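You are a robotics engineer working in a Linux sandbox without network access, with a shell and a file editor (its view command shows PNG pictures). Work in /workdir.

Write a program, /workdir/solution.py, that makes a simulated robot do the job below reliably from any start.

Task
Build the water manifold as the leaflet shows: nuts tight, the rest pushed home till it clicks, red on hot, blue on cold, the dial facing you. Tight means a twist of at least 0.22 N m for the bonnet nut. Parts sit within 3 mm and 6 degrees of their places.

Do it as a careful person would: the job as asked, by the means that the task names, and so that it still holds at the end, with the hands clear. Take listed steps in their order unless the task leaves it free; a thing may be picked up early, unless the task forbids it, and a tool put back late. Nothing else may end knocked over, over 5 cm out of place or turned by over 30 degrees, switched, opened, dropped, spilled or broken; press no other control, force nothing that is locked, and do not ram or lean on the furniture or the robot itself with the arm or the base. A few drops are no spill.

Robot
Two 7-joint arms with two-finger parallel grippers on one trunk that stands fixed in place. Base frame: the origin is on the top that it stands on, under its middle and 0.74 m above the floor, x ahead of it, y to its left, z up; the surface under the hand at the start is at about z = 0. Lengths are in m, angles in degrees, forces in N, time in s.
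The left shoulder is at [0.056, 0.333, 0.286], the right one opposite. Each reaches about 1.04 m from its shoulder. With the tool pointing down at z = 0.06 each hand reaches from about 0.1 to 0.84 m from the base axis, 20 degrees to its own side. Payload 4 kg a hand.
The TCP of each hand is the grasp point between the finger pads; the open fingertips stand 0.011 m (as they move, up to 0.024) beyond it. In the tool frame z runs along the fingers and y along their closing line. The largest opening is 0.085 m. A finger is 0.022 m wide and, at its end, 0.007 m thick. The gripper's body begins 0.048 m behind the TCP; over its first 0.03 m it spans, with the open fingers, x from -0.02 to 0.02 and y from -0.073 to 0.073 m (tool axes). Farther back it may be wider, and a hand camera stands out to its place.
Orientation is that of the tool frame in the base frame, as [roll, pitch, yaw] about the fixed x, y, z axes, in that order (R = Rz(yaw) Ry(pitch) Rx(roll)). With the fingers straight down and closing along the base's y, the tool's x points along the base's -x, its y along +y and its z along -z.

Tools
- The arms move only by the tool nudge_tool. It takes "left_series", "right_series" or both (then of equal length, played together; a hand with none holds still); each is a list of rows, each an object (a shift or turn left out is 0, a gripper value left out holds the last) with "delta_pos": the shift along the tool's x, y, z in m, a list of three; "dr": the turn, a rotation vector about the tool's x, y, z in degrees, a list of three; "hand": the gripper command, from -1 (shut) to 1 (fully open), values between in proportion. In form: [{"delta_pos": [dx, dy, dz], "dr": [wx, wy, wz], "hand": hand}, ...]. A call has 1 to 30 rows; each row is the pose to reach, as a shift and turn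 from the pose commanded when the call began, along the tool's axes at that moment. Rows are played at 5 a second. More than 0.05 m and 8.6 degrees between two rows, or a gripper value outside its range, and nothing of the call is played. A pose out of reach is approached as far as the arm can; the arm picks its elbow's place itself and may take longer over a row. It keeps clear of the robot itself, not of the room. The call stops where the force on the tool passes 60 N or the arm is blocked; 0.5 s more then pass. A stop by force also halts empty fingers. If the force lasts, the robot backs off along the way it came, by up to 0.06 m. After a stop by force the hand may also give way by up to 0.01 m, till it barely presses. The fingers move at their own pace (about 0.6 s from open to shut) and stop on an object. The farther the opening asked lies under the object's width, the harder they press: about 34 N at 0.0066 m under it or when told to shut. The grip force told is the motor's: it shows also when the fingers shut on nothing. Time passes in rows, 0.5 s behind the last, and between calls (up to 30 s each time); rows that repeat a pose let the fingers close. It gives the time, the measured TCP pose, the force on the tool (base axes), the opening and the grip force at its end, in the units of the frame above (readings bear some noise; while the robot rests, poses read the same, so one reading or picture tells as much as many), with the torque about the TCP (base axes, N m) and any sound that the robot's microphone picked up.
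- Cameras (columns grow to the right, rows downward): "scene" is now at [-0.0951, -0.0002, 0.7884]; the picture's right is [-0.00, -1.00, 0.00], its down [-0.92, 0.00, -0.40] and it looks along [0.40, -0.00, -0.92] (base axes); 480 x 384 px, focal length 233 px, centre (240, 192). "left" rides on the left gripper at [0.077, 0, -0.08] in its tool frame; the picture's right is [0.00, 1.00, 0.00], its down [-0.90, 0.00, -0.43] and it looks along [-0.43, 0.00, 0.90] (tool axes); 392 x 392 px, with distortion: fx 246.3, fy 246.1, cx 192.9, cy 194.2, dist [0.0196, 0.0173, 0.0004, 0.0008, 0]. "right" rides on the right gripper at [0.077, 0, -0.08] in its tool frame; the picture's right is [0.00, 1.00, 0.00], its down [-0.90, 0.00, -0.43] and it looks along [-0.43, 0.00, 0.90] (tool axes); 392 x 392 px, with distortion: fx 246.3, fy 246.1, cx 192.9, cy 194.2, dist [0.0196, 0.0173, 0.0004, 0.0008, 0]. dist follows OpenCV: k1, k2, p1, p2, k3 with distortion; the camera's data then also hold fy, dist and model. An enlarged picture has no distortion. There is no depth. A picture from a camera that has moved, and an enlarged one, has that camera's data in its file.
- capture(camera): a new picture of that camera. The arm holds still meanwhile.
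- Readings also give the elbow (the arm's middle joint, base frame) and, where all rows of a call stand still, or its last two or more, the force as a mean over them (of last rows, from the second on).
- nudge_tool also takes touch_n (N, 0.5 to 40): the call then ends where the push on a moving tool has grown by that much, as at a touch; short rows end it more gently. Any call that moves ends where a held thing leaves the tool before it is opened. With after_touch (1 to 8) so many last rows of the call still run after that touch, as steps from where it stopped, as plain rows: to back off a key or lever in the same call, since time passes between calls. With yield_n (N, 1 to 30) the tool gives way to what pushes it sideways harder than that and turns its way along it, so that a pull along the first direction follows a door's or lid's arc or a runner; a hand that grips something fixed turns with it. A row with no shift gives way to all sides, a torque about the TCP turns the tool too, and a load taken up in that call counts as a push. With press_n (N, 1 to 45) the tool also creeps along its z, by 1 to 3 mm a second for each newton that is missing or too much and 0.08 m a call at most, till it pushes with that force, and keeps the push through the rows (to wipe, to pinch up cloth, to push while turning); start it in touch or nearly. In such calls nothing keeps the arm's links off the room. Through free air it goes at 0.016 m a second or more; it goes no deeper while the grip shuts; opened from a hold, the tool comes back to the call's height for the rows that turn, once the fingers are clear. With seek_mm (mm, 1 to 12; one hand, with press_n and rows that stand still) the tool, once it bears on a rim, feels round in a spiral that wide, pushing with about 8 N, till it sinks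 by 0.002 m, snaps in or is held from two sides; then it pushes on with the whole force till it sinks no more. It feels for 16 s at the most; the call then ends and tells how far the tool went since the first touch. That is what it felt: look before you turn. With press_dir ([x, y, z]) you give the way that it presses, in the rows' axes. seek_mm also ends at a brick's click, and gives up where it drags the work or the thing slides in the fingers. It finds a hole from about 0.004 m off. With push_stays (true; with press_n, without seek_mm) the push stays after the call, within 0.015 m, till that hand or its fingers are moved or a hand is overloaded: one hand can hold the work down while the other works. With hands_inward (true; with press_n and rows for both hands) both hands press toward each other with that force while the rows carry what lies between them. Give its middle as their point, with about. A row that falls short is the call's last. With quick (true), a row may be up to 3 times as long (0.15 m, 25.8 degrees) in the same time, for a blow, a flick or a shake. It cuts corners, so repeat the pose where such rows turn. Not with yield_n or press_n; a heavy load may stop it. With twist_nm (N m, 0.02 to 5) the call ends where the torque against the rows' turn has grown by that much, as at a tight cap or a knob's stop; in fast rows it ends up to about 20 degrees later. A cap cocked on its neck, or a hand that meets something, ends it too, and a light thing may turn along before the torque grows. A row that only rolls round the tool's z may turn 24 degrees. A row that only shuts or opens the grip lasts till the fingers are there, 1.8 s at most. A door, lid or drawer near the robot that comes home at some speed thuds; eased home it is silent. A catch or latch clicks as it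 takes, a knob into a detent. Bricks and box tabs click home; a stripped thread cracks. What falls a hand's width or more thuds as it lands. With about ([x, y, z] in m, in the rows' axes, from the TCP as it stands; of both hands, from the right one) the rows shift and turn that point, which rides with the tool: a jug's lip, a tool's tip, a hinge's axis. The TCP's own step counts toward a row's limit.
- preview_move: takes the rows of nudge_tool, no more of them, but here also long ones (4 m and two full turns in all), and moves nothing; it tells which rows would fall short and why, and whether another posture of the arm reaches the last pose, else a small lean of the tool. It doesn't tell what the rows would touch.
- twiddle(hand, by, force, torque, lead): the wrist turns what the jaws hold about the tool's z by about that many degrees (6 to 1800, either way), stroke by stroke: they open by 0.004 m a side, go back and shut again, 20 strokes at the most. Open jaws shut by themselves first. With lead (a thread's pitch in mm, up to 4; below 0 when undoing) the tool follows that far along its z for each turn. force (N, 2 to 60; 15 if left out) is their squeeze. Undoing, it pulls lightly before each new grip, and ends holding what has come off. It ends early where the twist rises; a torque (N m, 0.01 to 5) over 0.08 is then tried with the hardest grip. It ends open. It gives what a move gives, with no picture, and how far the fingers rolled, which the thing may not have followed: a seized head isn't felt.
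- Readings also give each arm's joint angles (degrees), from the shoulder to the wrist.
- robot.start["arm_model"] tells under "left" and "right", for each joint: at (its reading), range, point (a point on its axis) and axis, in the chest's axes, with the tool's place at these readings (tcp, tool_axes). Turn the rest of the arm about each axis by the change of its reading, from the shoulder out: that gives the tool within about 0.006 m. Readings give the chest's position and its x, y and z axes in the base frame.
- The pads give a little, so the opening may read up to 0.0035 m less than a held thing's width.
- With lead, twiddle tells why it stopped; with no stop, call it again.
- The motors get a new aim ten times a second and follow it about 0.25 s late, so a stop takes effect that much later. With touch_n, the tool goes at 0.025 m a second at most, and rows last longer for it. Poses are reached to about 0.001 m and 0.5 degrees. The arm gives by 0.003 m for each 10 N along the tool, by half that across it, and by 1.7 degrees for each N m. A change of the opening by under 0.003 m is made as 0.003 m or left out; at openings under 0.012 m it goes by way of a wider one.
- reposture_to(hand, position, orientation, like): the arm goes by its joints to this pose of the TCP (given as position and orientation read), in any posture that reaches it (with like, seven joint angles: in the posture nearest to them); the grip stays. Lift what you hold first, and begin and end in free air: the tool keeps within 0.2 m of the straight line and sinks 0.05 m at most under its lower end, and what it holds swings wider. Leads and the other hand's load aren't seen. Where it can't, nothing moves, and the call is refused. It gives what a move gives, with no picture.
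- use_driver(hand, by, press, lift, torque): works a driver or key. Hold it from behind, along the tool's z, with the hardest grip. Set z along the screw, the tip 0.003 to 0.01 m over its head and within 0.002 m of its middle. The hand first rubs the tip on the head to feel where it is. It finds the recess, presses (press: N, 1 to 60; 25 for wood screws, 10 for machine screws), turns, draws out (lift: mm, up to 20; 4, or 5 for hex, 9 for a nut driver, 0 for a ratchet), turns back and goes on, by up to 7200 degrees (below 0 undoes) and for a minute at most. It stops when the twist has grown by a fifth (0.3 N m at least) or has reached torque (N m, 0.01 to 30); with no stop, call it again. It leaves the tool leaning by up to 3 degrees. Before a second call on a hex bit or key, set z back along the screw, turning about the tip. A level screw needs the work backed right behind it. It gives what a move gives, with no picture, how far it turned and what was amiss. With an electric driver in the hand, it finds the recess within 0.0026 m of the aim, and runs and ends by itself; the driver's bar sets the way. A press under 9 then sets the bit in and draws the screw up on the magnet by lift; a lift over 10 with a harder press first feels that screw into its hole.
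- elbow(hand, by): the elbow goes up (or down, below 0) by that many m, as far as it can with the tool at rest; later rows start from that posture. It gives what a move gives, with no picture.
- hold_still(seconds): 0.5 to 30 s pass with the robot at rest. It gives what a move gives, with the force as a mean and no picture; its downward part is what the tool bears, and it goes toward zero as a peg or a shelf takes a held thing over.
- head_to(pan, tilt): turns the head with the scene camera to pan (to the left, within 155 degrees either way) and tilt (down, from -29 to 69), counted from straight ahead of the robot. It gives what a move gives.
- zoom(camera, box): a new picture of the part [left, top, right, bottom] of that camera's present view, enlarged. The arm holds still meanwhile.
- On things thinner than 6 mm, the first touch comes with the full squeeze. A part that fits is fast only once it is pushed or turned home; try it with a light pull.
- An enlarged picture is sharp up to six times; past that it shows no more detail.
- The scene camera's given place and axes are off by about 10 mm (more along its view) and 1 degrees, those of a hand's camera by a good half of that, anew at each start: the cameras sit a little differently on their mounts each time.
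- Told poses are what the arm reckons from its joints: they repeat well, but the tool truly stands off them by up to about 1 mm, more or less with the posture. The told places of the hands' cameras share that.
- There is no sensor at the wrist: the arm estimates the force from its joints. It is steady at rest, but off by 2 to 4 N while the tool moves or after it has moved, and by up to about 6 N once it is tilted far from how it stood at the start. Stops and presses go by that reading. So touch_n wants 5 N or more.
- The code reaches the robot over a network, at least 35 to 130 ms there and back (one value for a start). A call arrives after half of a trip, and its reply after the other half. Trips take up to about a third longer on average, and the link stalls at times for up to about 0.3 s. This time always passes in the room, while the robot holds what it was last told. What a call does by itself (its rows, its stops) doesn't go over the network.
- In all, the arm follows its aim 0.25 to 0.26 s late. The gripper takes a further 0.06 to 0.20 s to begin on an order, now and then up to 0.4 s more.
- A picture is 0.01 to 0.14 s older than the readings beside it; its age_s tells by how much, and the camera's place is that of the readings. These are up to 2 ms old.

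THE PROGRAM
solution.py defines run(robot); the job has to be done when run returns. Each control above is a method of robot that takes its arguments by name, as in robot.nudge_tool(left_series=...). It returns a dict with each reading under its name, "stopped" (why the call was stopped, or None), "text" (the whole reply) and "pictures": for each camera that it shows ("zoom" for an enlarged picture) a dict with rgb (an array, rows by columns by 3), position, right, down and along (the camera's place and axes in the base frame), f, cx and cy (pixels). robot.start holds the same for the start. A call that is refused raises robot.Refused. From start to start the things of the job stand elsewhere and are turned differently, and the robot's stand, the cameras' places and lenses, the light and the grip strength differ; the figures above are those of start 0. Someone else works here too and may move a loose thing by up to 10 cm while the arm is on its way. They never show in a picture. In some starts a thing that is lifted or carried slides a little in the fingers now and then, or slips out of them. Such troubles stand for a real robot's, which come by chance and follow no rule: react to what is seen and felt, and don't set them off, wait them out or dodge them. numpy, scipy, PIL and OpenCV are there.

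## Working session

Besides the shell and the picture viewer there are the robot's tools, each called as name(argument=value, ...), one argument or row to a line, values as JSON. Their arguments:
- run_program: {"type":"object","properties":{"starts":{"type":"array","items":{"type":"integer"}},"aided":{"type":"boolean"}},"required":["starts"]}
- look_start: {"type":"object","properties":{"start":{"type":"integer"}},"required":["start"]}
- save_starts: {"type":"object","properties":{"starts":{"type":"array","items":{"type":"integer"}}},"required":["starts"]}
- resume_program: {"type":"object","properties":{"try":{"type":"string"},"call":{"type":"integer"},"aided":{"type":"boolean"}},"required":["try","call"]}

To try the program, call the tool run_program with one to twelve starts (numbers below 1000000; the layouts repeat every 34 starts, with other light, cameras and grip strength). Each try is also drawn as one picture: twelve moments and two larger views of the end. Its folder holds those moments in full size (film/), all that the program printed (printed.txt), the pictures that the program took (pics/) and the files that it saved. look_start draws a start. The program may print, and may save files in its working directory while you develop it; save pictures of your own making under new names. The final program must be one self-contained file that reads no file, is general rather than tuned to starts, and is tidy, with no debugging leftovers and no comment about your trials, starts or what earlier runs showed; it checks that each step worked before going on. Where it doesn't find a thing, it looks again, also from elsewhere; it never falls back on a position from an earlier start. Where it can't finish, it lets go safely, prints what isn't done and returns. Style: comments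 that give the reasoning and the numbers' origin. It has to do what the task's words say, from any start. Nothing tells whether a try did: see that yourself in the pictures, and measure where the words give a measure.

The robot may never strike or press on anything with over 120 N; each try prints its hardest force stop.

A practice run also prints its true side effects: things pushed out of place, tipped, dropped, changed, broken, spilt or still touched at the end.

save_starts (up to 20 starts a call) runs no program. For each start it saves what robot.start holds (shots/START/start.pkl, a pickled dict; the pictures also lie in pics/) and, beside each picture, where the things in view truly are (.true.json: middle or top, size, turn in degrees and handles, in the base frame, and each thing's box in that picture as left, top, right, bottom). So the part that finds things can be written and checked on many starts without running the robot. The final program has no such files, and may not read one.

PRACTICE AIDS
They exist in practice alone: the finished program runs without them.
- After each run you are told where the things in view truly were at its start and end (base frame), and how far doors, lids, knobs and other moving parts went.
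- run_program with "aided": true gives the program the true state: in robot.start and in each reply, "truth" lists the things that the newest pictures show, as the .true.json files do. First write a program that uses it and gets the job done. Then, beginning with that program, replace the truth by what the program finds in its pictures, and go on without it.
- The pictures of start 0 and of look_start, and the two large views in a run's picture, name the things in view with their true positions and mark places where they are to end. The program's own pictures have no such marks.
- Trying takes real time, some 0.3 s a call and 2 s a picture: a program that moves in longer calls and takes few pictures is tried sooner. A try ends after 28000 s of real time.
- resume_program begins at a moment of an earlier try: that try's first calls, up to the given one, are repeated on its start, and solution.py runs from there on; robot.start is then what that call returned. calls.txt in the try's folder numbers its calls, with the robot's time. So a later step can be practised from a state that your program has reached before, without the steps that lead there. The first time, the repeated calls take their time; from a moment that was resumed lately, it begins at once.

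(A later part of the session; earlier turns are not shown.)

```bash
cd /workdir; ls; wc -l src/*.py dev/*.py; cat dev/build.sh; cat src/1_geometry.py src/2_kit.py
```

```text
data
dev
pics
runs
shots
solution.py
src
start0
   162 src/1_geometry.py
   294 src/2_kit.py
   254 src/3_vision.py
   240 src/3b_finder.py
   264 src/4_robot.py
   216 src/5_room.py
   249 src/6_sight.py
   273 src/7_planner.py
   297 src/8_fitter.py
    47 dev/ba.py
    83 dev/base.py
    45 dev/collect.py
  2249 dev/core.py
  2376 dev/devcore.py
    10 dev/ed.py
    43 dev/evalfind.py
   127 dev/log.py
    22 dev/mkworld.py
    23 dev/offplan.py
    12 dev/ortho.py
    18 dev/recal.py
    52 dev/refine.py
    51 dev/refkind.py
     8 dev/show.py
    17 dev/showrec.py
    26 dev/st.py
    56 dev/sweep.py
    16 dev/tile.py
    19 dev/viz.py
    18 dev/why.py
  7567 total
#!/bin/bash
# build.sh [dev tail files...]
cd /workdir; cat src/*.py "$@" > solution.py; cat src/*.py > dev/core.py; cat src/*.py dev/log.py > dev/devcore.py
python -c "import ast;ast.parse(open('solution.py').read())"
"""Builds the water manifold as its leaflet shows.

The leaflet's order is: cartridges, bonnet nuts, valve wheels, pipe stubs, hammer arresters, gauge.
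The program finds the manifold and calibrates its cameras on it. Then it takes each part through
one cycle: look, plan, grasp, measure the part in the fingers, put it in, make it fast, check it.

Unless said otherwise, places are in the bench frame: its origin is on the bench top under the
middle of the manifold, x points to the back of the board, y to the hot end, z up. Poses are 4 x 4
matrices, lengths are in m and angles in degrees. The tables of dimensions are in mm.
"""
import collections
import functools
import itertools
import math
import re

import cv2
import numpy as np
from scipy import ndimage
from scipy.optimize import least_squares
from scipy.sparse.csgraph import dijkstra
from scipy.spatial.transform import Rotation

MM = 0.001
X, Y, Z = np.eye(3)


class Setback(Exception):
    """A step did not work out; the caller looks again and tries anew."""


class Refusal(Setback):
    """The robot would not do what it was asked, and nothing has moved."""


# ------------------------------------------------------------------------------------------------
# Geometry
# ------------------------------------------------------------------------------------------------

def norm(v):
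    return np.linalg.norm(v, axis=-1)


def unit(v):
    return v / np.maximum(norm(v), 1e-12)[..., None]


def frame(rotation=np.eye(3), position=(0, 0, 0)):
    pose = np.eye(4)
    pose[:3, :3], pose[:3, 3] = rotation, position
    return pose


def shift(offset):
    return frame(position=offset)


def turn(axis, degrees):
    return frame(Rotation.from_rotvec(np.asarray(axis) * degrees, degrees=True).as_matrix())


def small_move(six):
    """The pose made of a shift (first three numbers) and a rotation vector in degrees."""
    return frame(cv2.Rodrigues(np.radians(np.asarray(six[3:], float)))[0], six[:3])


def about(point, move):
    """The same move, with its rotation taken about a point."""
    return shift(point) @ move @ shift(-np.asarray(point))


def inverse(pose):
    return frame(pose[:3, :3].T, -pose[:3, :3].T @ pose[:3, 3])


def apply(pose, points):
    """Points carried by one pose, or by each of a stack of poses."""
    if pose.ndim == 2:
        return points @ pose[:3, :3].T + pose[:3, 3]
    return points @ pose[:, :3, :3].transpose(0, 2, 1) + pose[:, None, :3, 3]


def rotation_between(a, b):
    """The rotation vector (degrees, in the axes of pose a) that leads from pose a to pose b."""
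    return Rotation.from_matrix(a[:3, :3].T @ b[:3, :3]).as_rotvec(degrees=True)


def angle_between(u, v):
    return math.degrees(math.acos(np.clip(unit(u) @ unit(v), -1, 1)))


def align(u, v):
    """The least rotation that takes direction u to direction v."""
    axis = np.cross(u, v)
    if norm(axis) < 1e-9:
        axis = np.cross(u, (0.36, 0.48, 0.8))
    return turn(unit(axis), angle_between(u, v))


def between(a, b, share):
    """The pose that share of the way from a to b."""
    turned = a @ small_move([0, 0, 0, *(rotation_between(a, b) * share)])
    return frame(turned[:3, :3], a[:3, 3] + (b[:3, 3] - a[:3, 3]) * share)


def box(x, y, z, pose=np.eye(4)):
    """A solid box from its three ranges in mm."""
    low, high = np.sort(np.array([x, y, z], float).T * MM, axis=0)
    return pose @ shift((low + high) / 2), (high - low) / 2, False


def rod(a, b, radius):
    """A solid cylinder from its two ends and radius in mm."""
    a, b = np.array(a, float) * MM, np.array(b, float) * MM
    half = np.array([radius * MM, radius * MM, norm(b - a) / 2])
    return shift((a + b) / 2) @ align(Z, b - a), half, True


def moved(pose, solids):
    return [(pose @ place, half, is_round) for place, half, is_round in solids]


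def distance(solids, points, within=0.06):
    """Signed distance from each point to the nearest solid, cut off at `within`."""
    flat = np.float32(points).reshape(-1, 3)
    order = np.argsort(flat[:, 2])  # most solids are low, so most points can be passed over
    flat = np.ascontiguousarray(flat[order].T)
    nearest = np.full(len(order), within, np.float32)
    for pose, half, is_round in solids:
        centre, extent = np.float32(pose[:3, 3]), np.float32(abs(pose[:3, :3]) @ half + within)
        x, y, _ = flat[:, :np.searchsorted(flat[2], centre[2] + extent[2])]
        near = np.flatnonzero((abs(x - centre[0]) < extent[0]) & (abs(y - centre[1]) < extent[1]))
        if len(near):
            x, y, z = abs(np.float32(pose[:3, :3].T) @ (flat[:, near] - centre[:, None]))
            a, b, c = np.float32(half)
            over = (np.hypot(x, y) - a, z - c) if is_round else (x - a, y - b, z - c)
            outside = np.sqrt(sum(np.maximum(o, 0) ** 2 for o in over))
            nearest[near] = np.minimum(nearest[near], outside + np.minimum(np.maximum.reduce(over), 0))
    result = np.empty_like(nearest)
    result[order] = nearest
    return result.reshape(points.shape[:-1])


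def hidden(solids, eye, points, skin=0.7 * MM):
    """Which points have a solid between them and the eye. Each solid is shrunk by `skin`, so that
    it doesn't hide its own surface."""
    blocked = np.zeros(len(points), bool)
    for pose, half, is_round in solids:
        half = half - skin
        start = (eye - pose[:3, 3]) @ pose[:3, :3]
        way = (points - eye) @ pose[:3, :3] + 1e-12
        first, second = (-half - start) / way, (half - start) / way
        enter, leave = np.minimum(first, second), np.maximum(first, second)
        if is_round:
            a, b = (way[:, :2] ** 2).sum(1), way[:, :2] @ start[:2]
            square = b * b - a * (start[:2] @ start[:2] - half[0] ** 2)
            root = np.sqrt(np.maximum(square, 0))
            enter[:, 0], leave[:, 0] = (-b - root) / a, (-b + root) / a
        blocked |= np.maximum(enter.max(1), 0) < np.minimum(leave.min(1), 1)
    return blocked


# ------------------------------------------------------------------------------------------------
# The kit. All its dimensions were measured in calibrated, enlarged pictures.
# ------------------------------------------------------------------------------------------------

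RED, BLUE, COPPER, BRASS, PALE, DARK, WOOD, BARE, ANY = range(9)  # materials; BARE is the bench top

VALVES = ((134.7, RED), (67.9, RED), (-67.9, BLUE), (-134.7, BLUE))  # y, and hot or cold
ARRESTER_SOCKETS, GAUGE_SOCKET = (199.6, -199.6), -2.95              # y
CLIPS = ((162, RED), (101, RED), (-33, BLUE), (-162, BLUE))          # y
BOARD_X, BOARD_Y, BOARD_TOP = (-75.2, 49.8), (-244.5, 244.5), 18
BLOCK_X, BLOCK_Y, BLOCK_TOP = (-38, 87.8), (292.3, 417.5), 19        # one each side
CRADLE_X, CRADLE_Y, CRADLE_TOP = (-173, -101), (180, 268), 8         # one each side
LABEL_X, LABEL_Y = (-70.2, -57.6), 28.7                              # y: each way from its valve
PIPE_Z, NECK_TOP, SOCKET_TOP, PORT_FACE = 45.6, 85, 79.6, -46.3
BENCH_X, BENCH_Y = (-460, 350), (-600, 600)
CARTRIDGE_HEIGHT = 0.052  # m; no other part is laid out as tall


def manifold_solids():
    solids = [rod((0, -232, PIPE_Z), (0, 232, PIPE_Z), 16.5)]
    for y, _ in CLIPS:
        solids += [box((-25, 25), (y - 8, y + 8), (0, 44)), rod((0, y - 8, PIPE_Z), (0, y + 8, PIPE_Z), 19)]
    for y, _ in VALVES:
        solids += [rod((0, y, PIPE_Z), (0, y, 73), 16.5), rod((0, y, 70), (0, y, NECK_TOP), 15),
                   rod((0, y, PIPE_Z), (PORT_FACE, y, PIPE_Z), 13.2)]
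    return solids + [rod((0, y, PIPE_Z), (0, y, SOCKET_TOP), 12.8) for y in (*ARRESTER_SOCKETS, GAUGE_SOCKET)]


def woodwork_solids():
    solids = [box(BOARD_X, BOARD_Y, (-5, BOARD_TOP))]
    for side in (1, -1):
        solids.append(box(BLOCK_X, np.multiply(BLOCK_Y, side), (-5, BLOCK_TOP)))
        for x in (CRADLE_X[0] + 6, CRADLE_X[1] - 6):  # two rails with a peg each side of a stub
            solids.append(box((x - 6, x + 6), np.multiply(CRADLE_Y, side), (-5, CRADLE_TOP)))
            solids += [box((x - 6, x + 6), (y * side - 1.5, y * side + 1.5), (0, 15))
                       for y in (190.5, 213.5, 234.5, 257.5)]
    return solids


def on_bench(points, margin=0.0):
    low, high = np.array([BENCH_X, BENCH_Y]).T * MM
    return ((points[..., :2] > low + margin) & (points[..., :2] < high - margin)).all(-1)


def support(point):
    """The height of what a part at this place rests on."""
    x, y = point[0] / MM, abs(point[1]) / MM
    for (x0, x1), (y0, y1), top in ((BOARD_X, BOARD_Y, BOARD_TOP), (BLOCK_X, BLOCK_Y, BLOCK_TOP),
                                    (CRADLE_X, CRADLE_Y, CRADLE_TOP)):
        if x0 < x < x1 and y0 < y < y1:
            return top * MM
    return 0.0


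MANIFOLD = manifold_solids()
FIXTURES = MANIFOLD + woodwork_solids()
LABELS = [box(LABEL_X, (y - LABEL_Y, y + LABEL_Y), (BOARD_TOP - 1, BOARD_TOP + 1)) for y, _ in VALVES]
# The leaflet is an A3 card that leans back on a stand; its origin is the middle of its foot.
LEAFLET_LEAN, LEAFLET_HALF = turn(Y, 30), 211
LEAFLET = [box((-3, 40), (-214, 214), (-20, 310), LEAFLET_LEAN), box((60, 210), (-214, 214), (0, 100)),
           box((110, 210), (-214, 214), (0, 190))]
# The bench is in a corner: one wall is behind it and one at its cold end. They are drawn about
# 10 mm too near, since they are only to be kept clear of.
WALLS = [box((360, 900), (-900, 1500), (-500, 2000)), box((-1500, 900), (-1200, -615), (-500, 2000))]
BENCH = [box((-1500, 900), (-900, 900), (-300, 0))]


def circle(pose, radius, z, count):
    """Points and tangents of a circle about a pose's z axis (mm)."""
    a = (np.arange(count) + 0.5) * 2 * np.pi / count
    outward = np.stack([np.cos(a), np.sin(a), 0 * a], 1)
    return apply(pose, (outward * radius + Z * z) * MM), np.cross(Z, outward) @ pose[:3, :3].T


def line(a, b, count):
    """Points and tangents of a line (mm)."""
    a, b = np.array(a, float) * MM, np.array(b, float) * MM
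    return a + ((np.arange(count) + 0.5) / count)[:, None] * (b - a), np.tile(unit(b - a), (count, 1))


def rectangle(x, y, z, spacing):
    corners = np.array([(x[0], y[0], z), (x[1], y[0], z), (x[1], y[1], z), (x[0], y[1], z)], float)
    return [line(a, b, max(2, int(norm(b - a) / spacing)))
            for a, b in zip(corners, np.roll(corners, 1, 0))]


def gather(curves):
    """Joins ((points, tangents), material) entries into three arrays."""
    return (np.vstack([c[0] for c, _ in curves]), np.vstack([c[1] for c, _ in curves]),
            np.concatenate([np.full(len(c[0]), material) for c, material in curves]))


class BenchModel:
    """The sharp edges and the colours of the fixtures, on which the cameras are calibrated."""
    solids = FIXTURES
    centre = np.zeros(3)

    def __init__(self):
        curves = [(side, WOOD) for side in rectangle(BOARD_X, BOARD_Y, BOARD_TOP - 1, 12)]  # bevelled
        for y, colour in VALVES:
            label = rectangle(LABEL_X, (y - LABEL_Y, y + LABEL_Y), BOARD_TOP + 0.2, 5)
            curves += [(side, colour) for side in label]
            curves.append((circle(shift(Y * y * MM), 10.4, 82.9, 20), BRASS))
        for y in (*ARRESTER_SOCKETS, GAUGE_SOCKET):
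            curves.append((circle(shift(Y * y * MM), 7.6, 78.05, 28), ANY))
        patches = [((x, y + dy, 60), BRASS) for y, _ in VALVES for x in (-34, -22, -10) for dy in (-7, 7)]
        patches += [((x, y, 62), colour) for y, colour in CLIPS for x in (-12, -6, 0, 6, 12)]
        patches += [((-88, y, 0), BARE) for y in range(-165, 166, 22)]
        for side in (1, -1):
            curves += [(edge, WOOD) for edge in rectangle(BLOCK_X, np.multiply(BLOCK_Y, side), BLOCK_TOP - 1, 12)]
            patches += [((x, y * side, BOARD_TOP), WOOD) for x in (-68, -54, -40) for y in (18, 180, 208, 236)]
            patches += [((x, y * side, BLOCK_TOP), WOOD) for x in (-30, 25, 80) for y in (300, 355, 410)]
            patches += [((x, y * side, 0), BARE) for x in (-30, 5, 40) for y in (262, 280, 440)]
            patches += [((x, y * side, 0), BARE) for x in (-52, 110) for y in (310, 355, 400)]
        points, tangents, materials = gather(curves)
        self.outline = points, tangents, materials
        self.patches = np.array([p for p, _ in patches]) * MM, np.array([m for _, m in patches])
        # Bores and bevels are not part of the solids, so sight of their rims is tested higher up.
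        self.lookouts = points + Z * MM * np.where(points[:, 2:] > 70 * MM, 2.5, 1)

    def edges(self, eye):
        seen = ~hidden(self.solids, eye, self.lookouts)
        return tuple(a[seen] for a in self.outline)


class Kind:
    """One kind of loose part, made of cylinders. Its z runs from the end that goes in first.

    A body is (pose of its axis, cylinders, rings, faces): cylinders are (from z, to z, radius,
    material), rings are circular edges (z, radius, material), and faces are flat coloured rings
    (z, radius, material, which way it faces).
    """

    def __init__(self, name, count, bodies, rests):
        self.name, self.family, self.count, self.bodies = name, name.split()[-1], count, bodies
        self.round = len(bodies) == 1
        self.usual = list(rests)[:1 if self.round else 2]  # the first rests are the common ones
        self.solids = [solid for pose, cylinders, _, _ in bodies for z0, z1, radius, _ in cylinders
                       for solid in moved(pose, [rod(Z * z0, Z * z1, radius)])]
        self.rings = gather([(circle(pose, radius, z, int(14 + 1.6 * radius)), material)
                             for pose, _, rings, _ in bodies for z, radius, material in rings])
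        skin, hull = [], []
        for pose, cylinders, _, faces in bodies:
            for z0, z1, radius, material in cylinders:
                for z in np.linspace(z0 + 2, z1 - 2, 2 + int((z1 - z0) / 9)):
                    points, tangents = circle(pose, radius, z, int(5 + 0.6 * radius))
                    skin.append(((points, np.cross(tangents, pose[:3, 2])), material))
                hull += [circle(pose, radius, z, int(4 + 0.8 * radius))[0]
                         for z in np.linspace(z0, z1, 2 + int((z1 - z0) / 12))]
            for z, radius, material, way in faces:
                points = circle(pose, radius, z, int(2 + radius))[0]
                skin.append(((points, np.tile(pose[:3, 2] * way, (len(points), 1))), material))
        self.skin = gather(skin)  # points, outward normals, materials
        self.hull = np.vstack(hull)
        self.centre = (self.hull.min(0) + self.hull.max(0)) / 2
        self.radius = norm(self.hull - self.centre).max()
        # The ways it can rest on a level surface, with its centre over the origin.
        self.rests = {}
        for rest, (rotation, height) in rests.items():
            self.rests[rest] = shift(Z * height * MM) @ rotation @ shift(-self.centre)

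    def edges(self, eye):
        """The edges that an eye at this place (in the part's frame) sees: rings and outlines."""
        curves = []
        for pose, cylinders, _, _ in self.bodies:
            x, y, _ = apply(inverse(pose), eye) / MM
            for z0, z1, radius, material in cylinders:
                if math.hypot(x, y) < 1.5 * radius:
                    continue
                for side in (1, -1):
                    a = math.atan2(y, x) + side * math.acos(radius / math.hypot(x, y))
                    u, v = radius * math.cos(a), radius * math.sin(a)
                    points, tangents = line((u, v, z0 + 1), (u, v, z1 - 1), max(2, int((z1 - z0) / 2.5)))
                    curves.append(((apply(pose, points), tangents @ pose[:3, :3].T), material))
        joined = [np.concatenate(pair) for pair in zip(self.rings, gather(curves))] if curves else self.rings
        seen = ~hidden(self.solids, eye, joined[0], skin=0.4 * MM)
        return tuple(a[seen] for a in joined)


def make_kinds():
    same, over, lying = np.eye(4), turn(X, 180), turn(Y, 90)
    dial = shift(Z * 62 * MM) @ turn(Y, 90)  # the gauge's dial faces along the part's x

    def wheel(name, colour):
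        return Kind(name, 2,
                    [(same, [(0, 15, 19.9, colour), (15, 19, 16, colour)],
                      [(0, 19.6, colour), (15, 19.9, colour), (19, 6.2, colour)],
                      [(19, 2.5, BARE, 1), (19, 9.5, colour, 1), (19, 14, colour, 1), (0, 11, colour, -1), (0, 16, colour, -1)])],
                    {"upright": (same, 9.5), "inverted": (over, 9.5), "lying": (lying, 19.7)})

    def stub(name, colour):
        return Kind(name, 2,
                    [(same, [(0, 100, 8, colour)], [(0, 7.8, colour), (100, 7.8, colour)], [])],
                    {"lying": (lying, 8)})

    return [
        Kind("valve cartridge", 4,
             [(same, [(0, 24, 10.1, PALE), (24, 40, 6.4, BRASS), (40, 52, 4.5, BRASS)],
               [(0.7, 10.1, PALE), (24, 10, PALE), (24, 6.4, BRASS), (40, 6.2, BRASS), (51.8, 4.1, BRASS)],
               [(52, 1.5, BRASS, 1)])],
             {"upright": (same, 26), "lying": (lying, 10)}),
        Kind("bonnet nut", 4,
             [(same, [(0, 15, 19, ANY)], [(0, 18.7, ANY), (14.4, 19.1, ANY), (15, 7.3, ANY), (0, 15.3, ANY)],
               [(15, 3, DARK, 1), (15, 11, PALE, 1), (15, 15, PALE, 1), (0, 17, PALE, -1)])],
             {"upright": (same, 7.5), "inverted": (over, 7.5), "lying": (lying, 18.7)}),
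        wheel("red valve wheel", RED), wheel("blue valve wheel", BLUE),
        stub("red pipe stub", RED), stub("blue pipe stub", BLUE),
        Kind("hammer arrester", 2,
             [(same, [(0, 17, 7.3, COPPER), (17, 42.8, 12.7, COPPER), (42.8, 69.6, 13, PALE),
                      (69.6, 87, 12.7, COPPER), (87, 92.5, 10.8, COPPER), (92.5, 96, 7, COPPER)],
               [(0.2, 7, COPPER), (17.6, 12.4, COPPER), (42.8, 13, COPPER), (69.6, 13, COPPER),
                (95.8, 6.8, COPPER)], [])],
             {"lying": (lying, 13), "upright": (same, 48)}),
        Kind("pressure gauge", 1,
             [(same, [(0, 17, 7.4, COPPER), (17, 29, 9.6, BRASS), (29, 38, 6.2, BRASS)],
               [(0.2, 7, COPPER), (17, 9.6, BRASS), (29, 9.6, BRASS)], []),
              (dial, [(-11, 11, 24.8, DARK)], [(-10.65, 24.7, ANY), (10.65, 24.7, ANY), (11, 23, ANY)],
               [(11, 8, PALE, 1), (11, 16, PALE, 1), (-11, 8, DARK, -1), (-11, 19, DARK, -1)])],
             {"face down": (lying, 11), "face up": (turn(Y, -90), 11), "upright": (same, 43.4)}),
    ]


KINDS = {kind.name: kind for kind in make_kinds()}
BENCH_MODEL = BenchModel()
LEANING = "leaning"


class Part:
    """A part as last seen, and the view it was seen in. Its rest is one of its kind's, or LEANING."""

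    def __init__(self, kind, pose, rest=LEANING, score=1.0, view=None):
        self.kind, self.pose, self.rest, self.score, self.view = kind, pose, rest, score, view

    @property
    def centre(self):
        return apply(self.pose, self.kind.centre)

    @property
    def solids(self):
        return moved(self.pose, self.kind.solids)

    @property
    def level(self):
        """The height of what it rests on."""
        if self.rest == LEANING:
            return apply(self.pose, self.kind.hull)[:, 2].min()
        return self.pose[2, 3] - self.kind.rests[self.rest][2, 3]

    @property
    def pixel(self):
        """The size of a pixel where it was seen: the smaller, the surer its place."""
        return self.view.pixel_size(self.centre) if self.view else np.inf

    def overlaps(self, solids):
        """Whether the part would have to lie well inside one of these solids."""
        points = np.vstack([self.kind.hull, *(pose[:3, 3] for pose, _, _ in self.kind.solids)])
        return distance(solids, apply(self.pose, points)).min() < -4 * MM


def resting_part(kind, pose):
    """A part that lies at this pose, in whichever rest is nearest to it."""
    up = slice(2 if kind.round else 0, 3)
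    return Part(kind, pose, min(kind.rests, key=lambda rest: norm(kind.rests[rest][2, up] - pose[2, up])))


class Slot:
    """Where a part belongs. Outward from there, at `entry` mm it can first meet its seat, and at
    `loose` mm it stops until it is screwed or pushed home."""

    def __init__(self, name, position, entry, loose, rotation=np.eye(4)):
        self.kind, self.entry, self.loose = KINDS[name], entry * MM, loose * MM
        self.pose = shift(np.array(position) * MM) @ rotation
        self.out = self.pose[:3, 2]
        # A round part may go in at any turn about its axis, and a stub with either end.
        self.poses = np.array([self.pose @ turn(Z, a) for a in range(0, 360 if self.kind.round else 1, 15)])
        if self.kind.family == "stub":
            self.poses = np.vstack([self.poses, self.poses @ about(self.kind.centre, turn(X, 180))])
        self.part, self.done, self.tries = None, False, 0  # the tries are those to make it fast

    def __str__(self):
        return f"the {self.kind.name} at y = {self.pose[1, 3] / MM:.0f} mm"


def leaflet_steps():
    """The slots of each step of the leaflet, from the hot end to the cold."""
    shade = {RED: "red", BLUE: "blue"}
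    return [[Slot("valve cartridge", (0, y, 62), 23, 0) for y, _ in VALVES],
            [Slot("bonnet nut", (0, y, 74.8), 39.2, 4.6) for y, _ in VALVES],
            [Slot(f"{shade[colour]} valve wheel", (0, y, 102), 12, 1) for y, colour in VALVES],
            [Slot(f"{shade[colour]} pipe stub", (-25.5, y, PIPE_Z), 20.8, 1.5, turn(Y, -90)) for y, colour in VALVES],
            [Slot("hammer arrester", (0, y, 63.6), 16, 1.5) for y in ARRESTER_SOCKETS],
            [Slot("pressure gauge", (0, GAUGE_SOCKET, 63.6), 16, 1.5, turn(Z, 180))]]
```

```bash
cd /workdir; cat src/3_vision.py src/3b_finder.py
```

```text
# ------------------------------------------------------------------------------------------------
# Vision: models are placed by their colours first and then laid exactly on a picture's edges.
# ------------------------------------------------------------------------------------------------

def step(values, middle, width):
    """A soft step from 0 to 1."""
    return np.clip((values - middle) / width + 0.5, 0, 1)


def log_colour(rgb):
    """Log brightness and two log colour ratios: shade and exposure change only the first.
    The 10 that is added keeps the grain of dark pixels small."""
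    red, green, blue = np.log(cv2.GaussianBlur(np.asarray(rgb, np.float32), (0, 0), 0.7) + 10).transpose(2, 0, 1)
    return np.dstack([(red + green + blue) / 3, red - green, green - blue])


def colour_cast(rgb):
    """The tint of a picture's greys: its commonest colour, since most of the room is grey."""
    colours = log_colour(rgb).reshape(-1, 3)[::7]
    ratios = colours[(colours[:, 0] > 3.9) & (colours[:, 0] < 5.4), 1:]
    cast = np.median(ratios, axis=0)
    for reach in (0.2, 0.1, 0.07):
        cast = np.median(ratios[norm(ratios - cast) <= max(reach, norm(ratios - cast).min())], axis=0)
    return cast


class View:
    """An enlarged (so undistorted) picture with its camera's pose and what may block its sight."""

    def __init__(self, picture, camera, cast, blockers):
        self.camera, self.blockers = camera, blockers
        self.f = picture["f"]
        self.middle = np.array([picture["cx"], picture["cy"]]) - 0.5  # pixel 0 is centred at 0.5
        self.colours = log_colour(picture["rgb"]) - np.float32([0, *cast])
        self.size = np.array(self.colours.shape[1::-1])
        light, a, b = self.colours.transpose(2, 0, 1)
        strength, hue = np.hypot(a, b), np.degrees(np.arctan2(b, a))

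        def tinted(centre, width, least):
            return step(strength, least, 0.2) * step(width - abs(hue - centre), 0, 10)

        grey = 1 - step(strength, 0.3, 0.2)
        usual = np.median(light[grey > 0.5]) if (grey > 0.5).any() else np.median(light)
        # Measured hues: red -4, blue -128, copper 43, brass 75, and wood 60 at a third of the strength.
        self.materials = np.dstack([
            tinted(-8, 27, 0.45), tinted(-128, 35, 0.35), tinted(39, 20, 0.45), tinted(79, 20, 0.5),
            grey * (0.4 + 0.6 * step(light, usual + 0.1, 0.3)),
            grey * (0.2 + 0.8 * step(-light, 0.35 - usual, 0.3)),
            step(strength, 0.17, 0.1) * step(-strength, -0.65, 0.2) * step(30 - abs(hue - 60), 0, 10),
            1 - step(strength, 0.17, 0.1), np.ones_like(light)]).astype(np.float32)

    @property
    def eye(self):
        return self.camera[:3, 3]

    def project(self, points, camera=None):
        camera = self.camera if camera is None else camera
        local = (points - camera[:3, 3]) @ camera[:3, :3]
        return self.middle + self.f * local[..., :2] / np.maximum(local[..., 2:], 1e-3)

    def at_height(self, pixels, height):
        """The points that pixels show, if they are at this height."""
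        rays = (pixels - self.middle) / self.f @ self.camera[:3, :2].T + self.camera[:3, 2]
        return self.eye + rays * (height - self.eye[2]) / np.minimum(rays[..., 2:], -1e-3)

    def pixel_size(self, point):
        return norm(point - self.eye) / self.f

    def frames(self, points, border=2):
        pixels = self.project(points)
        return ((pixels >= border) & (pixels < self.size - border)).all(-1)

    def shows(self, points, blockers=()):
        """Which points are in the picture with nothing known in front of them."""
        shown = self.frames(points)
        if shown.any():
            shown[shown] = ~hidden([*self.blockers, *blockers], self.eye, points[shown])
        return shown

    def material_at(self, pixels, materials):
        u, v = np.moveaxis(np.clip(np.rint(pixels), 0, self.size - 1).astype(int), -1, 0)
        return self.materials[v, u, materials]

    def edge_profiles(self, pixels, normals, materials, reach):
        """How much of an edge of the given material there is at each step across each model point."""
        places = np.float32(pixels[:, None] + normals[:, None] * np.arange(-reach - 3, reach + 4)[:, None])
        colours = cv2.remap(self.colours, places, None, cv2.INTER_LINEAR, borderMode=cv2.BORDER_REPLICATE)
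        change = norm(colours[:, 4:-2] - colours[:, 2:-4])
        member = self.material_at(places, np.where(np.isin(materials, (PALE, DARK)), ANY, materials)[:, None])
        beside = np.maximum(member[:, :-6], member[:, 6:])
        # Grain gives changes of about 0.04, and a clear edge 0.2 or more.
        return change ** 2 / (change ** 2 + 0.12 ** 2) * (0.25 + 0.75 * beside), change


def climb(score, spread, rounds=7, samples=250):
    """Maximises a score of many trial vectors at once, by sampling ever closer round the best.
    The score is also told what share of the first spread is left."""
    chance = np.random.default_rng(0)
    best, root = np.zeros(len(spread)), np.diag(spread)
    for k in range(rounds):
        trials = best + chance.standard_normal((samples * (3 if k == 0 else 1), len(spread))) @ root.T
        trials[0] = best
        ranked = trials[np.argsort(-score(trials, 0.6 ** k))[:20]]
        best = ranked[:3].mean(0)
        scatter = (ranked - best).T @ (ranked - best) / len(ranked)
        root = np.linalg.cholesky(0.8 * scatter + 0.1 * root @ root.T + np.diag((spread * 1e-3) ** 2))
    return best


class EdgeMatch:
    """The edges of a model at one pose, and what a view shows across each of them."""

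    def __init__(self, view, model, pose, blockers):
        points, tangents, materials = model.edges(apply(inverse(pose), view.eye))
        placed = apply(pose, points)
        seen = view.shows(placed, blockers)
        self.view, self.share_seen = view, seen.mean()
        self.points, self.materials = points[seen], materials[seen]
        self.pixels = view.project(placed[seen])
        along = view.project(placed[seen] + tangents[seen] @ pose[:3, :3].T * 1e-4) - self.pixels
        self.normals = unit(along)[:, ::-1] * (1, -1)

    def offsets(self, pose, camera=None):
        """How far each point lies across its edge when the model is at another pose (pixels)."""
        return ((self.view.project(apply(pose, self.points), camera) - self.pixels) * self.normals).sum(1)

    def profiles(self, reach):
        return self.view.edge_profiles(self.pixels, self.normals, self.materials, reach)

    def nearest(self, reach):
        """The offset of the likeliest edge at each point, to a fraction of a pixel, and its weight."""
        profile, change = self.profiles(reach + 1)
        left, middle, right = change[:, :-2], change[:, 1:-1], change[:, 2:]
        steps = np.arange(-reach, reach + 1)
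        worth = profile[:, 1:-1] * (middle >= left) * (middle > right) * np.exp(-(steps / reach) ** 2)
        at = np.arange(len(worth)), worth.argmax(1)
        fraction = 0.5 * (right[at] - left[at]) / np.maximum(2 * middle[at] - left[at] - right[at], 1e-6)
        return steps[at[1]] + np.clip(fraction, -0.5, 0.5), profile[:, 1:-1][at] * (worth[at] > 0)


def fit_edges(views, model, pose, freedoms, blockers=(), passes=(1.0, 0.3)):
    """Moves a model until its edges lie on those of the views.

    Each freedom is a small move (shift and turn about the model's centre, in bench axes) as large
    as the doubt in that direction. Returns the pose, the share of the visible edges that are
    confirmed, and the share of the edges that are visible.
    """
    freedoms = np.array(freedoms, float)

    def displaced(amounts):
        return about(apply(pose, model.centre), small_move(amounts @ freedoms)) @ pose

    def linearise(amounts):
        matches = [EdgeMatch(view, model, displaced(amounts), blockers) for view in views]
        matches = [m for m in matches if len(m.points) >= 8]
        nudged = [displaced(amounts + 0.01 * e) for e in np.eye(len(freedoms))]
        return matches, [np.stack([m.offsets(p) * 100 for p in nudged], 1) for m in matches]

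    amounts = np.zeros(len(freedoms))
    for share in passes:  # a search over all edges together cannot lock on to single wrong ones
        matches, slopes = linearise(amounts)
        if not matches:
            return pose, 0.0, 0.0
        slope = np.vstack(slopes)
        doubt = share * np.percentile(norm(slope), 80)
        reach = int(np.clip(2.5 * doubt, 4, 110))
        profile = np.vstack([m.profiles(reach)[0] for m in matches])
        profile -= 0.5 * profile.mean(1, keepdims=True)
        rows = np.arange(len(profile))

        def score(trials, left):
            smooth = ndimage.gaussian_filter1d(profile, max(0.8, 0.25 * doubt * left), axis=1)
            at = np.clip(np.rint(trials @ slope.T) + reach, 0, 2 * reach).astype(int)
            return smooth[rows, at].mean(1) - 0.002 * ((amounts + trials) ** 2).sum(1)

        amounts = amounts + climb(score, np.full(len(freedoms), share))
    for reach in (4, 3, 2):
        matches, slopes = linearise(amounts)
        if not matches:
            return pose, 0.0, 0.0
        slope = np.vstack(slopes)
        offset, weight = map(np.concatenate, zip(*(m.nearest(reach) for m in matches)))
        change = np.zeros(len(freedoms))
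        for _ in range(4):
            trust = weight / (1 + (offset - slope @ change) ** 2)
            change = np.linalg.solve(slope.T * trust @ slope + 2 * np.eye(len(freedoms)),
                                     slope.T @ (trust * offset) - 2 * amounts)
        amounts = amounts + change
    # An edge is confirmed within 0.6 mm, which is how well the models fit, or within a pixel.
    pose, confirmed = displaced(amounts), []
    for match in matches:
        near = max(1, round(0.6 * MM / match.view.pixel_size(apply(pose, model.centre))))
        confirmed.append(EdgeMatch(match.view, model, pose, blockers).profiles(near)[0].max(1))
    return pose, float(np.concatenate(confirmed).mean()), max(m.share_seen for m in matches)


def freedoms(shifts=(), turns=(), length=0.0, degrees=0.0):
    """Shifts along and turns about the given directions, for fit_edges."""
    return ([[*(np.asarray(d) * length), 0, 0, 0] for d in shifts]
            + [[0, 0, 0, *(np.asarray(d) * degrees)] for d in turns])


def level_poses(trials):
    """Poses from rows of x, y and a turn about z."""
    cos, sin = np.cos(np.radians(trials[:, 2])), np.sin(np.radians(trials[:, 2]))
    poses = np.tile(np.eye(4), (len(trials), 1, 1))
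    poses[:, 0, 0], poses[:, 0, 1], poses[:, 1, 0], poses[:, 1, 1] = cos, -sin, sin, cos
    poses[:, :2, 3] = trials[:, :2]
    return poses


def match_bench_colours(view, guesses, spread):
    """The level pose of the fixtures, near one of the guesses, that suits the colours best."""
    points, materials = BENCH_MODEL.patches

    def score(trials, blur):
        soft = cv2.GaussianBlur(view.materials, (0, 0), max(0.5, blur / view.pixel_size(where)))
        total = []
        for chunk in np.array_split(trials, 1 + len(trials) // 3000):
            pixels = np.rint(view.project(apply(level_poses(chunk), points))).astype(int)
            inside = ((pixels >= 0) & (pixels < view.size)).all(-1)
            u, v = np.moveaxis(np.clip(pixels, 0, view.size - 1), -1, 0)
            total.append(np.where(inside, soft[v, u, materials], 0.15).mean(1))
        return np.concatenate(total)

    where = np.append(guesses[:, :2].mean(0), 0)
    results = []
    for guess in guesses[np.argsort(-score(guesses, 0.6 * spread[0]))[:4]]:
        best = guess + climb(lambda t, left: score(guess + t, 0.5 * spread[0] * left), np.array(spread))
        results.append((score(best[None], 0)[0], level_poses(best[None])[0]))
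    return max(results, key=lambda r: r[0])


def match_leaflet(view):
    """How clearly the leaflet shows, and its pose. Its foot and lower sides are bright inside and
    darker outside, where the bench is."""
    rim = np.array([(0, y, 0) for y in range(-200, 201, 14)]
                   + [(0, side * LEAFLET_HALF, z) for side in (1, -1) for z in range(10, 131, 8)]) * MM
    inward = np.where(rim[:, 2:] > 0, -np.sign(rim * Y), Z) * 4 * MM
    light = np.ascontiguousarray(view.colours[..., 0])

    def score(trials):
        poses = level_poses(trials) @ LEAFLET_LEAN
        inside, outside = (cv2.remap(light, np.float32(view.project(apply(poses, points))), None, cv2.INTER_LINEAR,
                                     borderMode=cv2.BORDER_REPLICATE) for points in (rim + inward, rim - inward))
        return np.clip(inside - outside, -0.5, 0.5).mean(1)

    guesses = np.array(list(itertools.product(np.arange(0.06, 0.28, 0.005), np.arange(-0.2, 0.2, 0.005),
                                              np.arange(-12, 13, 1.5))))
    best = guesses[np.concatenate([score(chunk) for chunk in np.array_split(guesses, 8)]).argmax()]
    best = (best + climb(lambda trials, _: score(best + trials), np.array([0.004, 0.004, 1])))[None]
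    return score(best)[0], level_poses(best)[0]


# ------------------------------------------------------------------------------------------------
# Finding loose parts: a patch of colour or a ring suggests one, and its model then has to fit.
# ------------------------------------------------------------------------------------------------

# Larger parts come first, so that the gauge's brass neck is not taken for a cartridge.
TELLTALES = ((COPPER, ("hammer arrester", "pressure gauge")), (RED, ("red pipe stub", "red valve wheel")),
             (BLUE, ("blue pipe stub", "blue valve wheel")), (BRASS, ("valve cartridge",)))
# Parts score about 0.8 (19 in 20 of them over 0.62); stains and pieces of other parts under 0.6.
FOUND, PERHAPS, STILL_THERE = 0.62, 0.5, 0.42
STEEP = 0.5  # the sine of the lowest angle from which parts are told apart


def colour_score(view, kind, poses, shown=True):
    """For each pose, how well the picture has the part's materials where they belong (0 to 1)."""
    points, normals, materials = kind.skin
    placed = apply(poses, points)
    facing = (normals @ poses[:, :3, :3].transpose(0, 2, 1) * unit(view.eye - placed)).sum(-1)
    weight = np.maximum(facing - 0.25, 0) * shown
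    value = weight * view.material_at(view.project(placed), materials)
    groups = materials == np.setdiff1d(materials, ANY)[:, None]
    weight, value = weight @ groups.T, value @ groups.T
    worth = np.minimum(weight, 3)  # each material counts alike, unless hardly any of it shows
    return (value / np.maximum(weight, 1e-6) * worth).sum(1) / np.maximum(worth.sum(1), 1e-6)


def colour_spill(view, kind, pose, others):
    """How much of a part's bright colours lies just outside its outline, against what lies inside.
    A wrong guess that covers only a piece of some part has much of it."""
    colours = np.intersect1d(kind.skin[2], (RED, BLUE, COPPER, BRASS))
    if not len(colours):
        return 0.0
    centre, solids = apply(pose, kind.centre), moved(pose, kind.solids)
    across = np.arange(-kind.radius - 0.01, kind.radius + 0.01, 1.5 * MM)
    plane = np.stack(np.meshgrid(across, across), -1).reshape(-1, 2) @ align(Z, centre - view.eye)[:3, :2].T
    behind = view.eye + (centre + plane - view.eye) * 1.5
    blur = MM + 1.5 * view.pixel_size(centre)
    inside = hidden(solids, view.eye, behind, skin=-blur)
    halo = hidden(solids, view.eye, behind, skin=-blur - 7 * MM) & ~inside
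    halo[halo] = ~hidden(others, view.eye, behind[halo], skin=-blur)
    amount = view.material_at(view.project(behind)[:, None], colours).max(1) * view.frames(behind)
    return amount[halo].sum() / max(amount[inside].sum(), 1)


def right_face(view, pose):
    """Whether the face of a wheel that shows is the one that its pose says (0.6 to 1). The cap on its
    top is lighter than the plastic round it, by 0.3 or more; the bore in its underside is darker."""
    facing = unit(view.eye - pose[:3, 3]) @ pose[:3, 2]
    if abs(facing) < 0.4:
        return 1.0
    middle, ring = (cv2.remap(view.colours, np.float32(view.project(circle(pose, radius, 19 * (facing > 0), 12)[0]))[None],
                              None, cv2.INTER_LINEAR)[..., 0].mean() for radius in (2.5, 11))
    return 0.6 + 0.4 * float(step((middle - ring) * np.sign(facing), 0.12, 0.16))


def judge(views, kind, pose, ways, others):
    """Fits a part in the given ways, with other things' solids about. Returns its pose, a score from
    its edges and its colours in the first view, and how much of it shows."""
    view, blockers = views[0], FIXTURES + others
    pose, edges, share_seen = fit_edges(views, kind, pose, ways, blockers)
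    shown = view.shows(apply(pose, kind.skin[0]), blockers + moved(pose, kind.solids))
    colours = colour_score(view, kind, pose[None], shown)[0]
    spill = colour_spill(view, kind, pose, MANIFOLD + LABELS + others)
    face = right_face(view, pose) if kind.family == "wheel" else 1
    return pose, edges * math.sqrt(colours) * face / (1 + spill), share_seen


def in_plain_view(view, kind, pose, border=2, steep=STEEP):
    """Whether a part there is wholly in the picture, and seen from high enough."""
    return view.frames(apply(pose, kind.hull), border).all() and unit(view.eye - pose[:3, 3])[2] > steep


def has_heading(kind, pose):
    """Whether turning a resting part about the upright makes any difference."""
    return not kind.round or abs(pose[2, 2]) < 0.9


def settle(views, guess, doubt, others):
    """The part that fits best within about `doubt` m of a guess, or None if too little of it shows."""
    kind, pose = guess.kind, guess.pose
    if guess.rest == LEANING:
        turns = pose[:3, :2 if kind.round else 3].T
        ways = freedoms((X, Y), turns, doubt, doubt / MM * 2.5) + freedoms([Z], (), doubt / 2)
    else:
        ways = freedoms((X, Y), [Z] if has_heading(kind, pose) else [], doubt, doubt / MM * 1.5)
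    pose, score, share_seen = judge(views, kind, pose, ways, others)
    part = Part(kind, pose, guess.rest, score, views[0])
    # Parts that have fallen over, lean, or lie on the woodwork are rare, and need better proof.
    part.score *= 0.92 ** ((part.rest not in kind.usual) + (part.rest == LEANING) + (part.level > 0.012))
    return part if share_seen > 0.5 else None


def on_supports(view, pixel, height):
    """The points that a pixel may show, if it is this high over something to rest on, with the
    level of that. Near the edge of the board there are two answers."""
    for level in np.array((BLOCK_TOP, BOARD_TOP, CRADLE_TOP, 0)) * MM:
        point = view.at_height(pixel, level + height)
        if level == 0 or support(point) == level:
            yield point, level


def resting_guesses(view, kind, rest, material, pixel):
    """Resting parts that would show that material at a pixel: the one that suits the colours best,
    and for a lying part the best one that points the other way."""
    spots = apply(kind.rests[rest], kind.skin[0][kind.skin[2] == material])
    yaws = np.arange(0, 360 if has_heading(kind, kind.rests[rest]) else 1, 10)
    for point, level in on_supports(view, pixel, spots[:, 2].mean()):
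        resting = shift(Z * level) @ kind.rests[rest]
        trials = np.array([(*(point[:2] - x * np.array([math.cos(a), math.sin(a)])), math.degrees(a))
                           for a in np.radians(yaws) for x in np.linspace(spots[:, 0].min(), spots[:, 0].max(), 15)])

        def score(rows):
            return colour_score(view, kind, level_poses(rows) @ resting)

        scores = score(trials)
        opposed = abs(wrapped(trials[:, 2] - trials[scores.argmax(), 2])) > 90
        for k in {scores.argmax(), (scores + opposed * (kind.family != "stub")).argmax()}:
            best = trials[k] + climb(lambda t, _: score(trials[k] + t), np.array([0.006, 0.006, 8]), rounds=3, samples=40)
            if score(best[None])[0] > 0.45:
                # Colours hardly tell which way a standing gauge faces; its edges will.
                for yaw in range(0, 180 if rest == "upright" and not kind.round else 1, 20):
                    yield Part(kind, level_poses(best[None])[0] @ turn(Z, yaw) @ resting, rest)


def leaning_guesses(view, kind, material, pixel):
    """The same for parts that lean in any way, with their lowest point on a support. The colours
    leave much open, so the best of several unlike guesses are all given."""
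    chance = np.random.default_rng(0)
    turns = Rotation.random(4000, random_state=0).as_matrix()
    anchors = chance.choice(kind.skin[0][kind.skin[2] == material][:, 2:], len(turns)) * Z

    def posed(turns, anchors, pixels, level):
        offsets = (turns @ anchors[..., None])[..., 0]
        heights = level + offsets[:, 2:] - (turns[:, 2] @ kind.hull.T).min(1, keepdims=True)
        poses = np.tile(np.eye(4), (len(turns), 1, 1))
        poses[:, :3, :3], poses[:, :3, 3] = turns, view.at_height(pixels, heights) - offsets
        return poses

    for _, level in on_supports(view, pixel, 0.015):
        poses = posed(turns, anchors, pixel[None], level)
        scores = colour_score(view, kind, poses)
        for _ in range(8):
            k = scores.argmax()
            scores[norm(poses[:, :3, :3] - turns[k])[:, 2 if kind.round else 1:].max(1) < 0.6] = 0

            def varied(trials):
                turned = Rotation.from_rotvec(trials[:, 2:], degrees=True).as_matrix() @ turns[k]
                return posed(turned, anchors[k], pixel + trials[:, :2] / view.pixel_size(poses[k, :3, 3]), level)

            best = varied(climb(lambda t, _: colour_score(view, kind, varied(t)), np.array([0.004, 0.004, 8, 8, 8]),
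                                rounds=4, samples=50)[None])
            # Seen end on, a long part would fit any round spot of its colour.
            end_on = kind.radius > 0.025 and abs(unit(view.eye - best[0, :3, 3]) @ best[0, :3, 2]) > 0.85
            if colour_score(view, kind, best)[0] > 0.55 and not end_on:
                yield Part(kind, best[0])


def ring_spots(view):
    """Pixels that may show the middle of a nut. The picture is redrawn as seen from straight above
    at the height of a nut's top, one pixel a millimetre, and searched for its two rims."""
    corners = view.at_height(np.array([(0, 0), (0, 1), (1, 0), (1, 1)]) * view.size, 0.015) / MM
    low = np.maximum(corners.min(0)[:2], (BENCH_X[0], BENCH_Y[0]))
    high = np.minimum(corners.max(0)[:2], (BENCH_X[1], BENCH_Y[1]))
    if (high - low).min() < 45:
        return []
    plane = np.stack(np.meshgrid(np.arange(low[0], high[0]), np.arange(low[1], high[1]), [15]), -1)[:, :, 0] * MM
    pixels = np.float32(view.project(plane))
    light = cv2.GaussianBlur(cv2.remap(view.colours[..., 0], pixels, None, cv2.INTER_LINEAR,
                                       borderMode=cv2.BORDER_REPLICATE), (0, 0), 0.8)
    down, across = np.gradient(light)
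    slope = (across + 1j * down) ** 2  # squared, so that light on dark and dark on light count alike
    slope /= abs(slope) + 0.04 ** 2
    spot = np.add.outer(1j * np.arange(-22, 23), np.arange(-22, 23))
    response = 0
    for radius in (7.5, 18.3):
        ring = np.exp(-(abs(spot) - radius) ** 2 / 2 + 2j * np.angle(spot))
        ring /= 2 * abs(ring).sum()
        response += cv2.filter2D(slope.real, -1, ring.real) + cv2.filter2D(slope.imag, -1, ring.imag)
    peaks = (response > 0.25) & (response == cv2.dilate(response, np.ones((21, 21))))
    return pixels[peaks][np.argsort(-response[peaks])]


def find_parts(view, known, leaflet, missing, thorough):
    """The loose parts in a view that are not among the known ones. Rare rests are tried only for
    the kinds that are missing, and leaning only in a thorough search. For those kinds, doubtful
    fits are given too."""
    found, doubtful = [], []

    def unexplained(pixels):
        """The pixels that show the bench, and neither the manifold nor a known part on it."""
        ground, tops = view.at_height(pixels, 0), view.at_height(pixels, CARTRIDGE_HEIGHT)
        solids = MANIFOLD + LABELS + [solid for part in known + found for solid in part.solids]
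        return pixels[on_bench(ground) & (unit(view.eye - ground)[:, 2] > STEEP)
                      & ~hidden(solids, view.eye, ground, skin=-2.5 * MM) & ~hidden(leaflet, view.eye, tops)]

    def plausible(part):
        # The border shows that it isn't the end of something larger.
        supported = part.rest == LEANING or abs(support(part.centre) - part.level) < MM
        return (supported and part.score > (PERHAPS if part.kind in missing else FOUND) and in_plain_view(view, part.kind, part.pose, 0.008 / part.pixel)
                and not part.overlaps(FIXTURES + leaflet))

    def accept(*rounds):
        """Takes the best of the guesses. Later rounds are spared once one fits beyond doubt."""
        others, parts = leaflet + [solid for part in known + found for solid in part.solids], []
        for guesses in rounds:
            fits = [settle([view], g, 3 * MM, others) for g in guesses if in_plain_view(view, g.kind, g.pose)]
            parts += [part for part in fits if part and plausible(part)]
            if any(part.score > 0.75 for part in parts):
                break
        for part in sorted(parts, key=lambda part: -part.score)[:1]:
            (found if part.score > FOUND else doubtful).append(part)

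    def rest_rounds(kinds):
        return ([(kind, rest) for kind in kinds for rest in kind.usual],
                [(kind, rest) for kind in kinds if kind in missing for rest in kind.rests if rest not in kind.usual])

    pixel_size = view.pixel_size(view.at_height(view.size / 2, 0))
    stride = max(1, int(2 * MM / pixel_size))
    for material, names in TELLTALES:
        kinds = [KINDS[name] for name in names]
        soft = cv2.GaussianBlur(view.materials[..., material], (0, 0), max(0.6, 2 * MM / pixel_size))[::stride, ::stride]
        pixels = np.argwhere(soft > 0.3)[np.argsort(-soft[soft > 0.3], kind="stable"), ::-1] * float(stride)
        for attempt in range(20):
            pixels = unexplained(pixels)
            if not len(pixels):
                break
            accept(*((guess for kind, rest in rests for guess in resting_guesses(view, kind, rest, material, pixels[0]))
                     for rests in rest_rounds(kinds)),
                   (guess for kind in kinds if thorough and attempt < 4 and kind in missing
                    for guess in leaning_guesses(view, kind, material, pixels[0])))
            pixels = pixels[norm(pixels - pixels[0]) > 15 * MM / pixel_size]
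    nut = KINDS["bonnet nut"]
    for pixel in ring_spots(view)[:16]:
        if len(unexplained(pixel[None])):
            flat = [Part(nut, shift((*point[:2], level)) @ nut.rests[rest], rest)
                    for point, level in on_supports(view, pixel, 0.015) for rest in ("upright", "inverted")]
            accept(flat[::2], flat[1::2] * (nut in missing),
                   [Part(nut, shift(Z * 0.004) @ guess.pose) for guess in flat if thorough and nut in missing])
    return found + [part for part in doubtful if not any(part.overlaps(sure.solids) for sure in found)]
```

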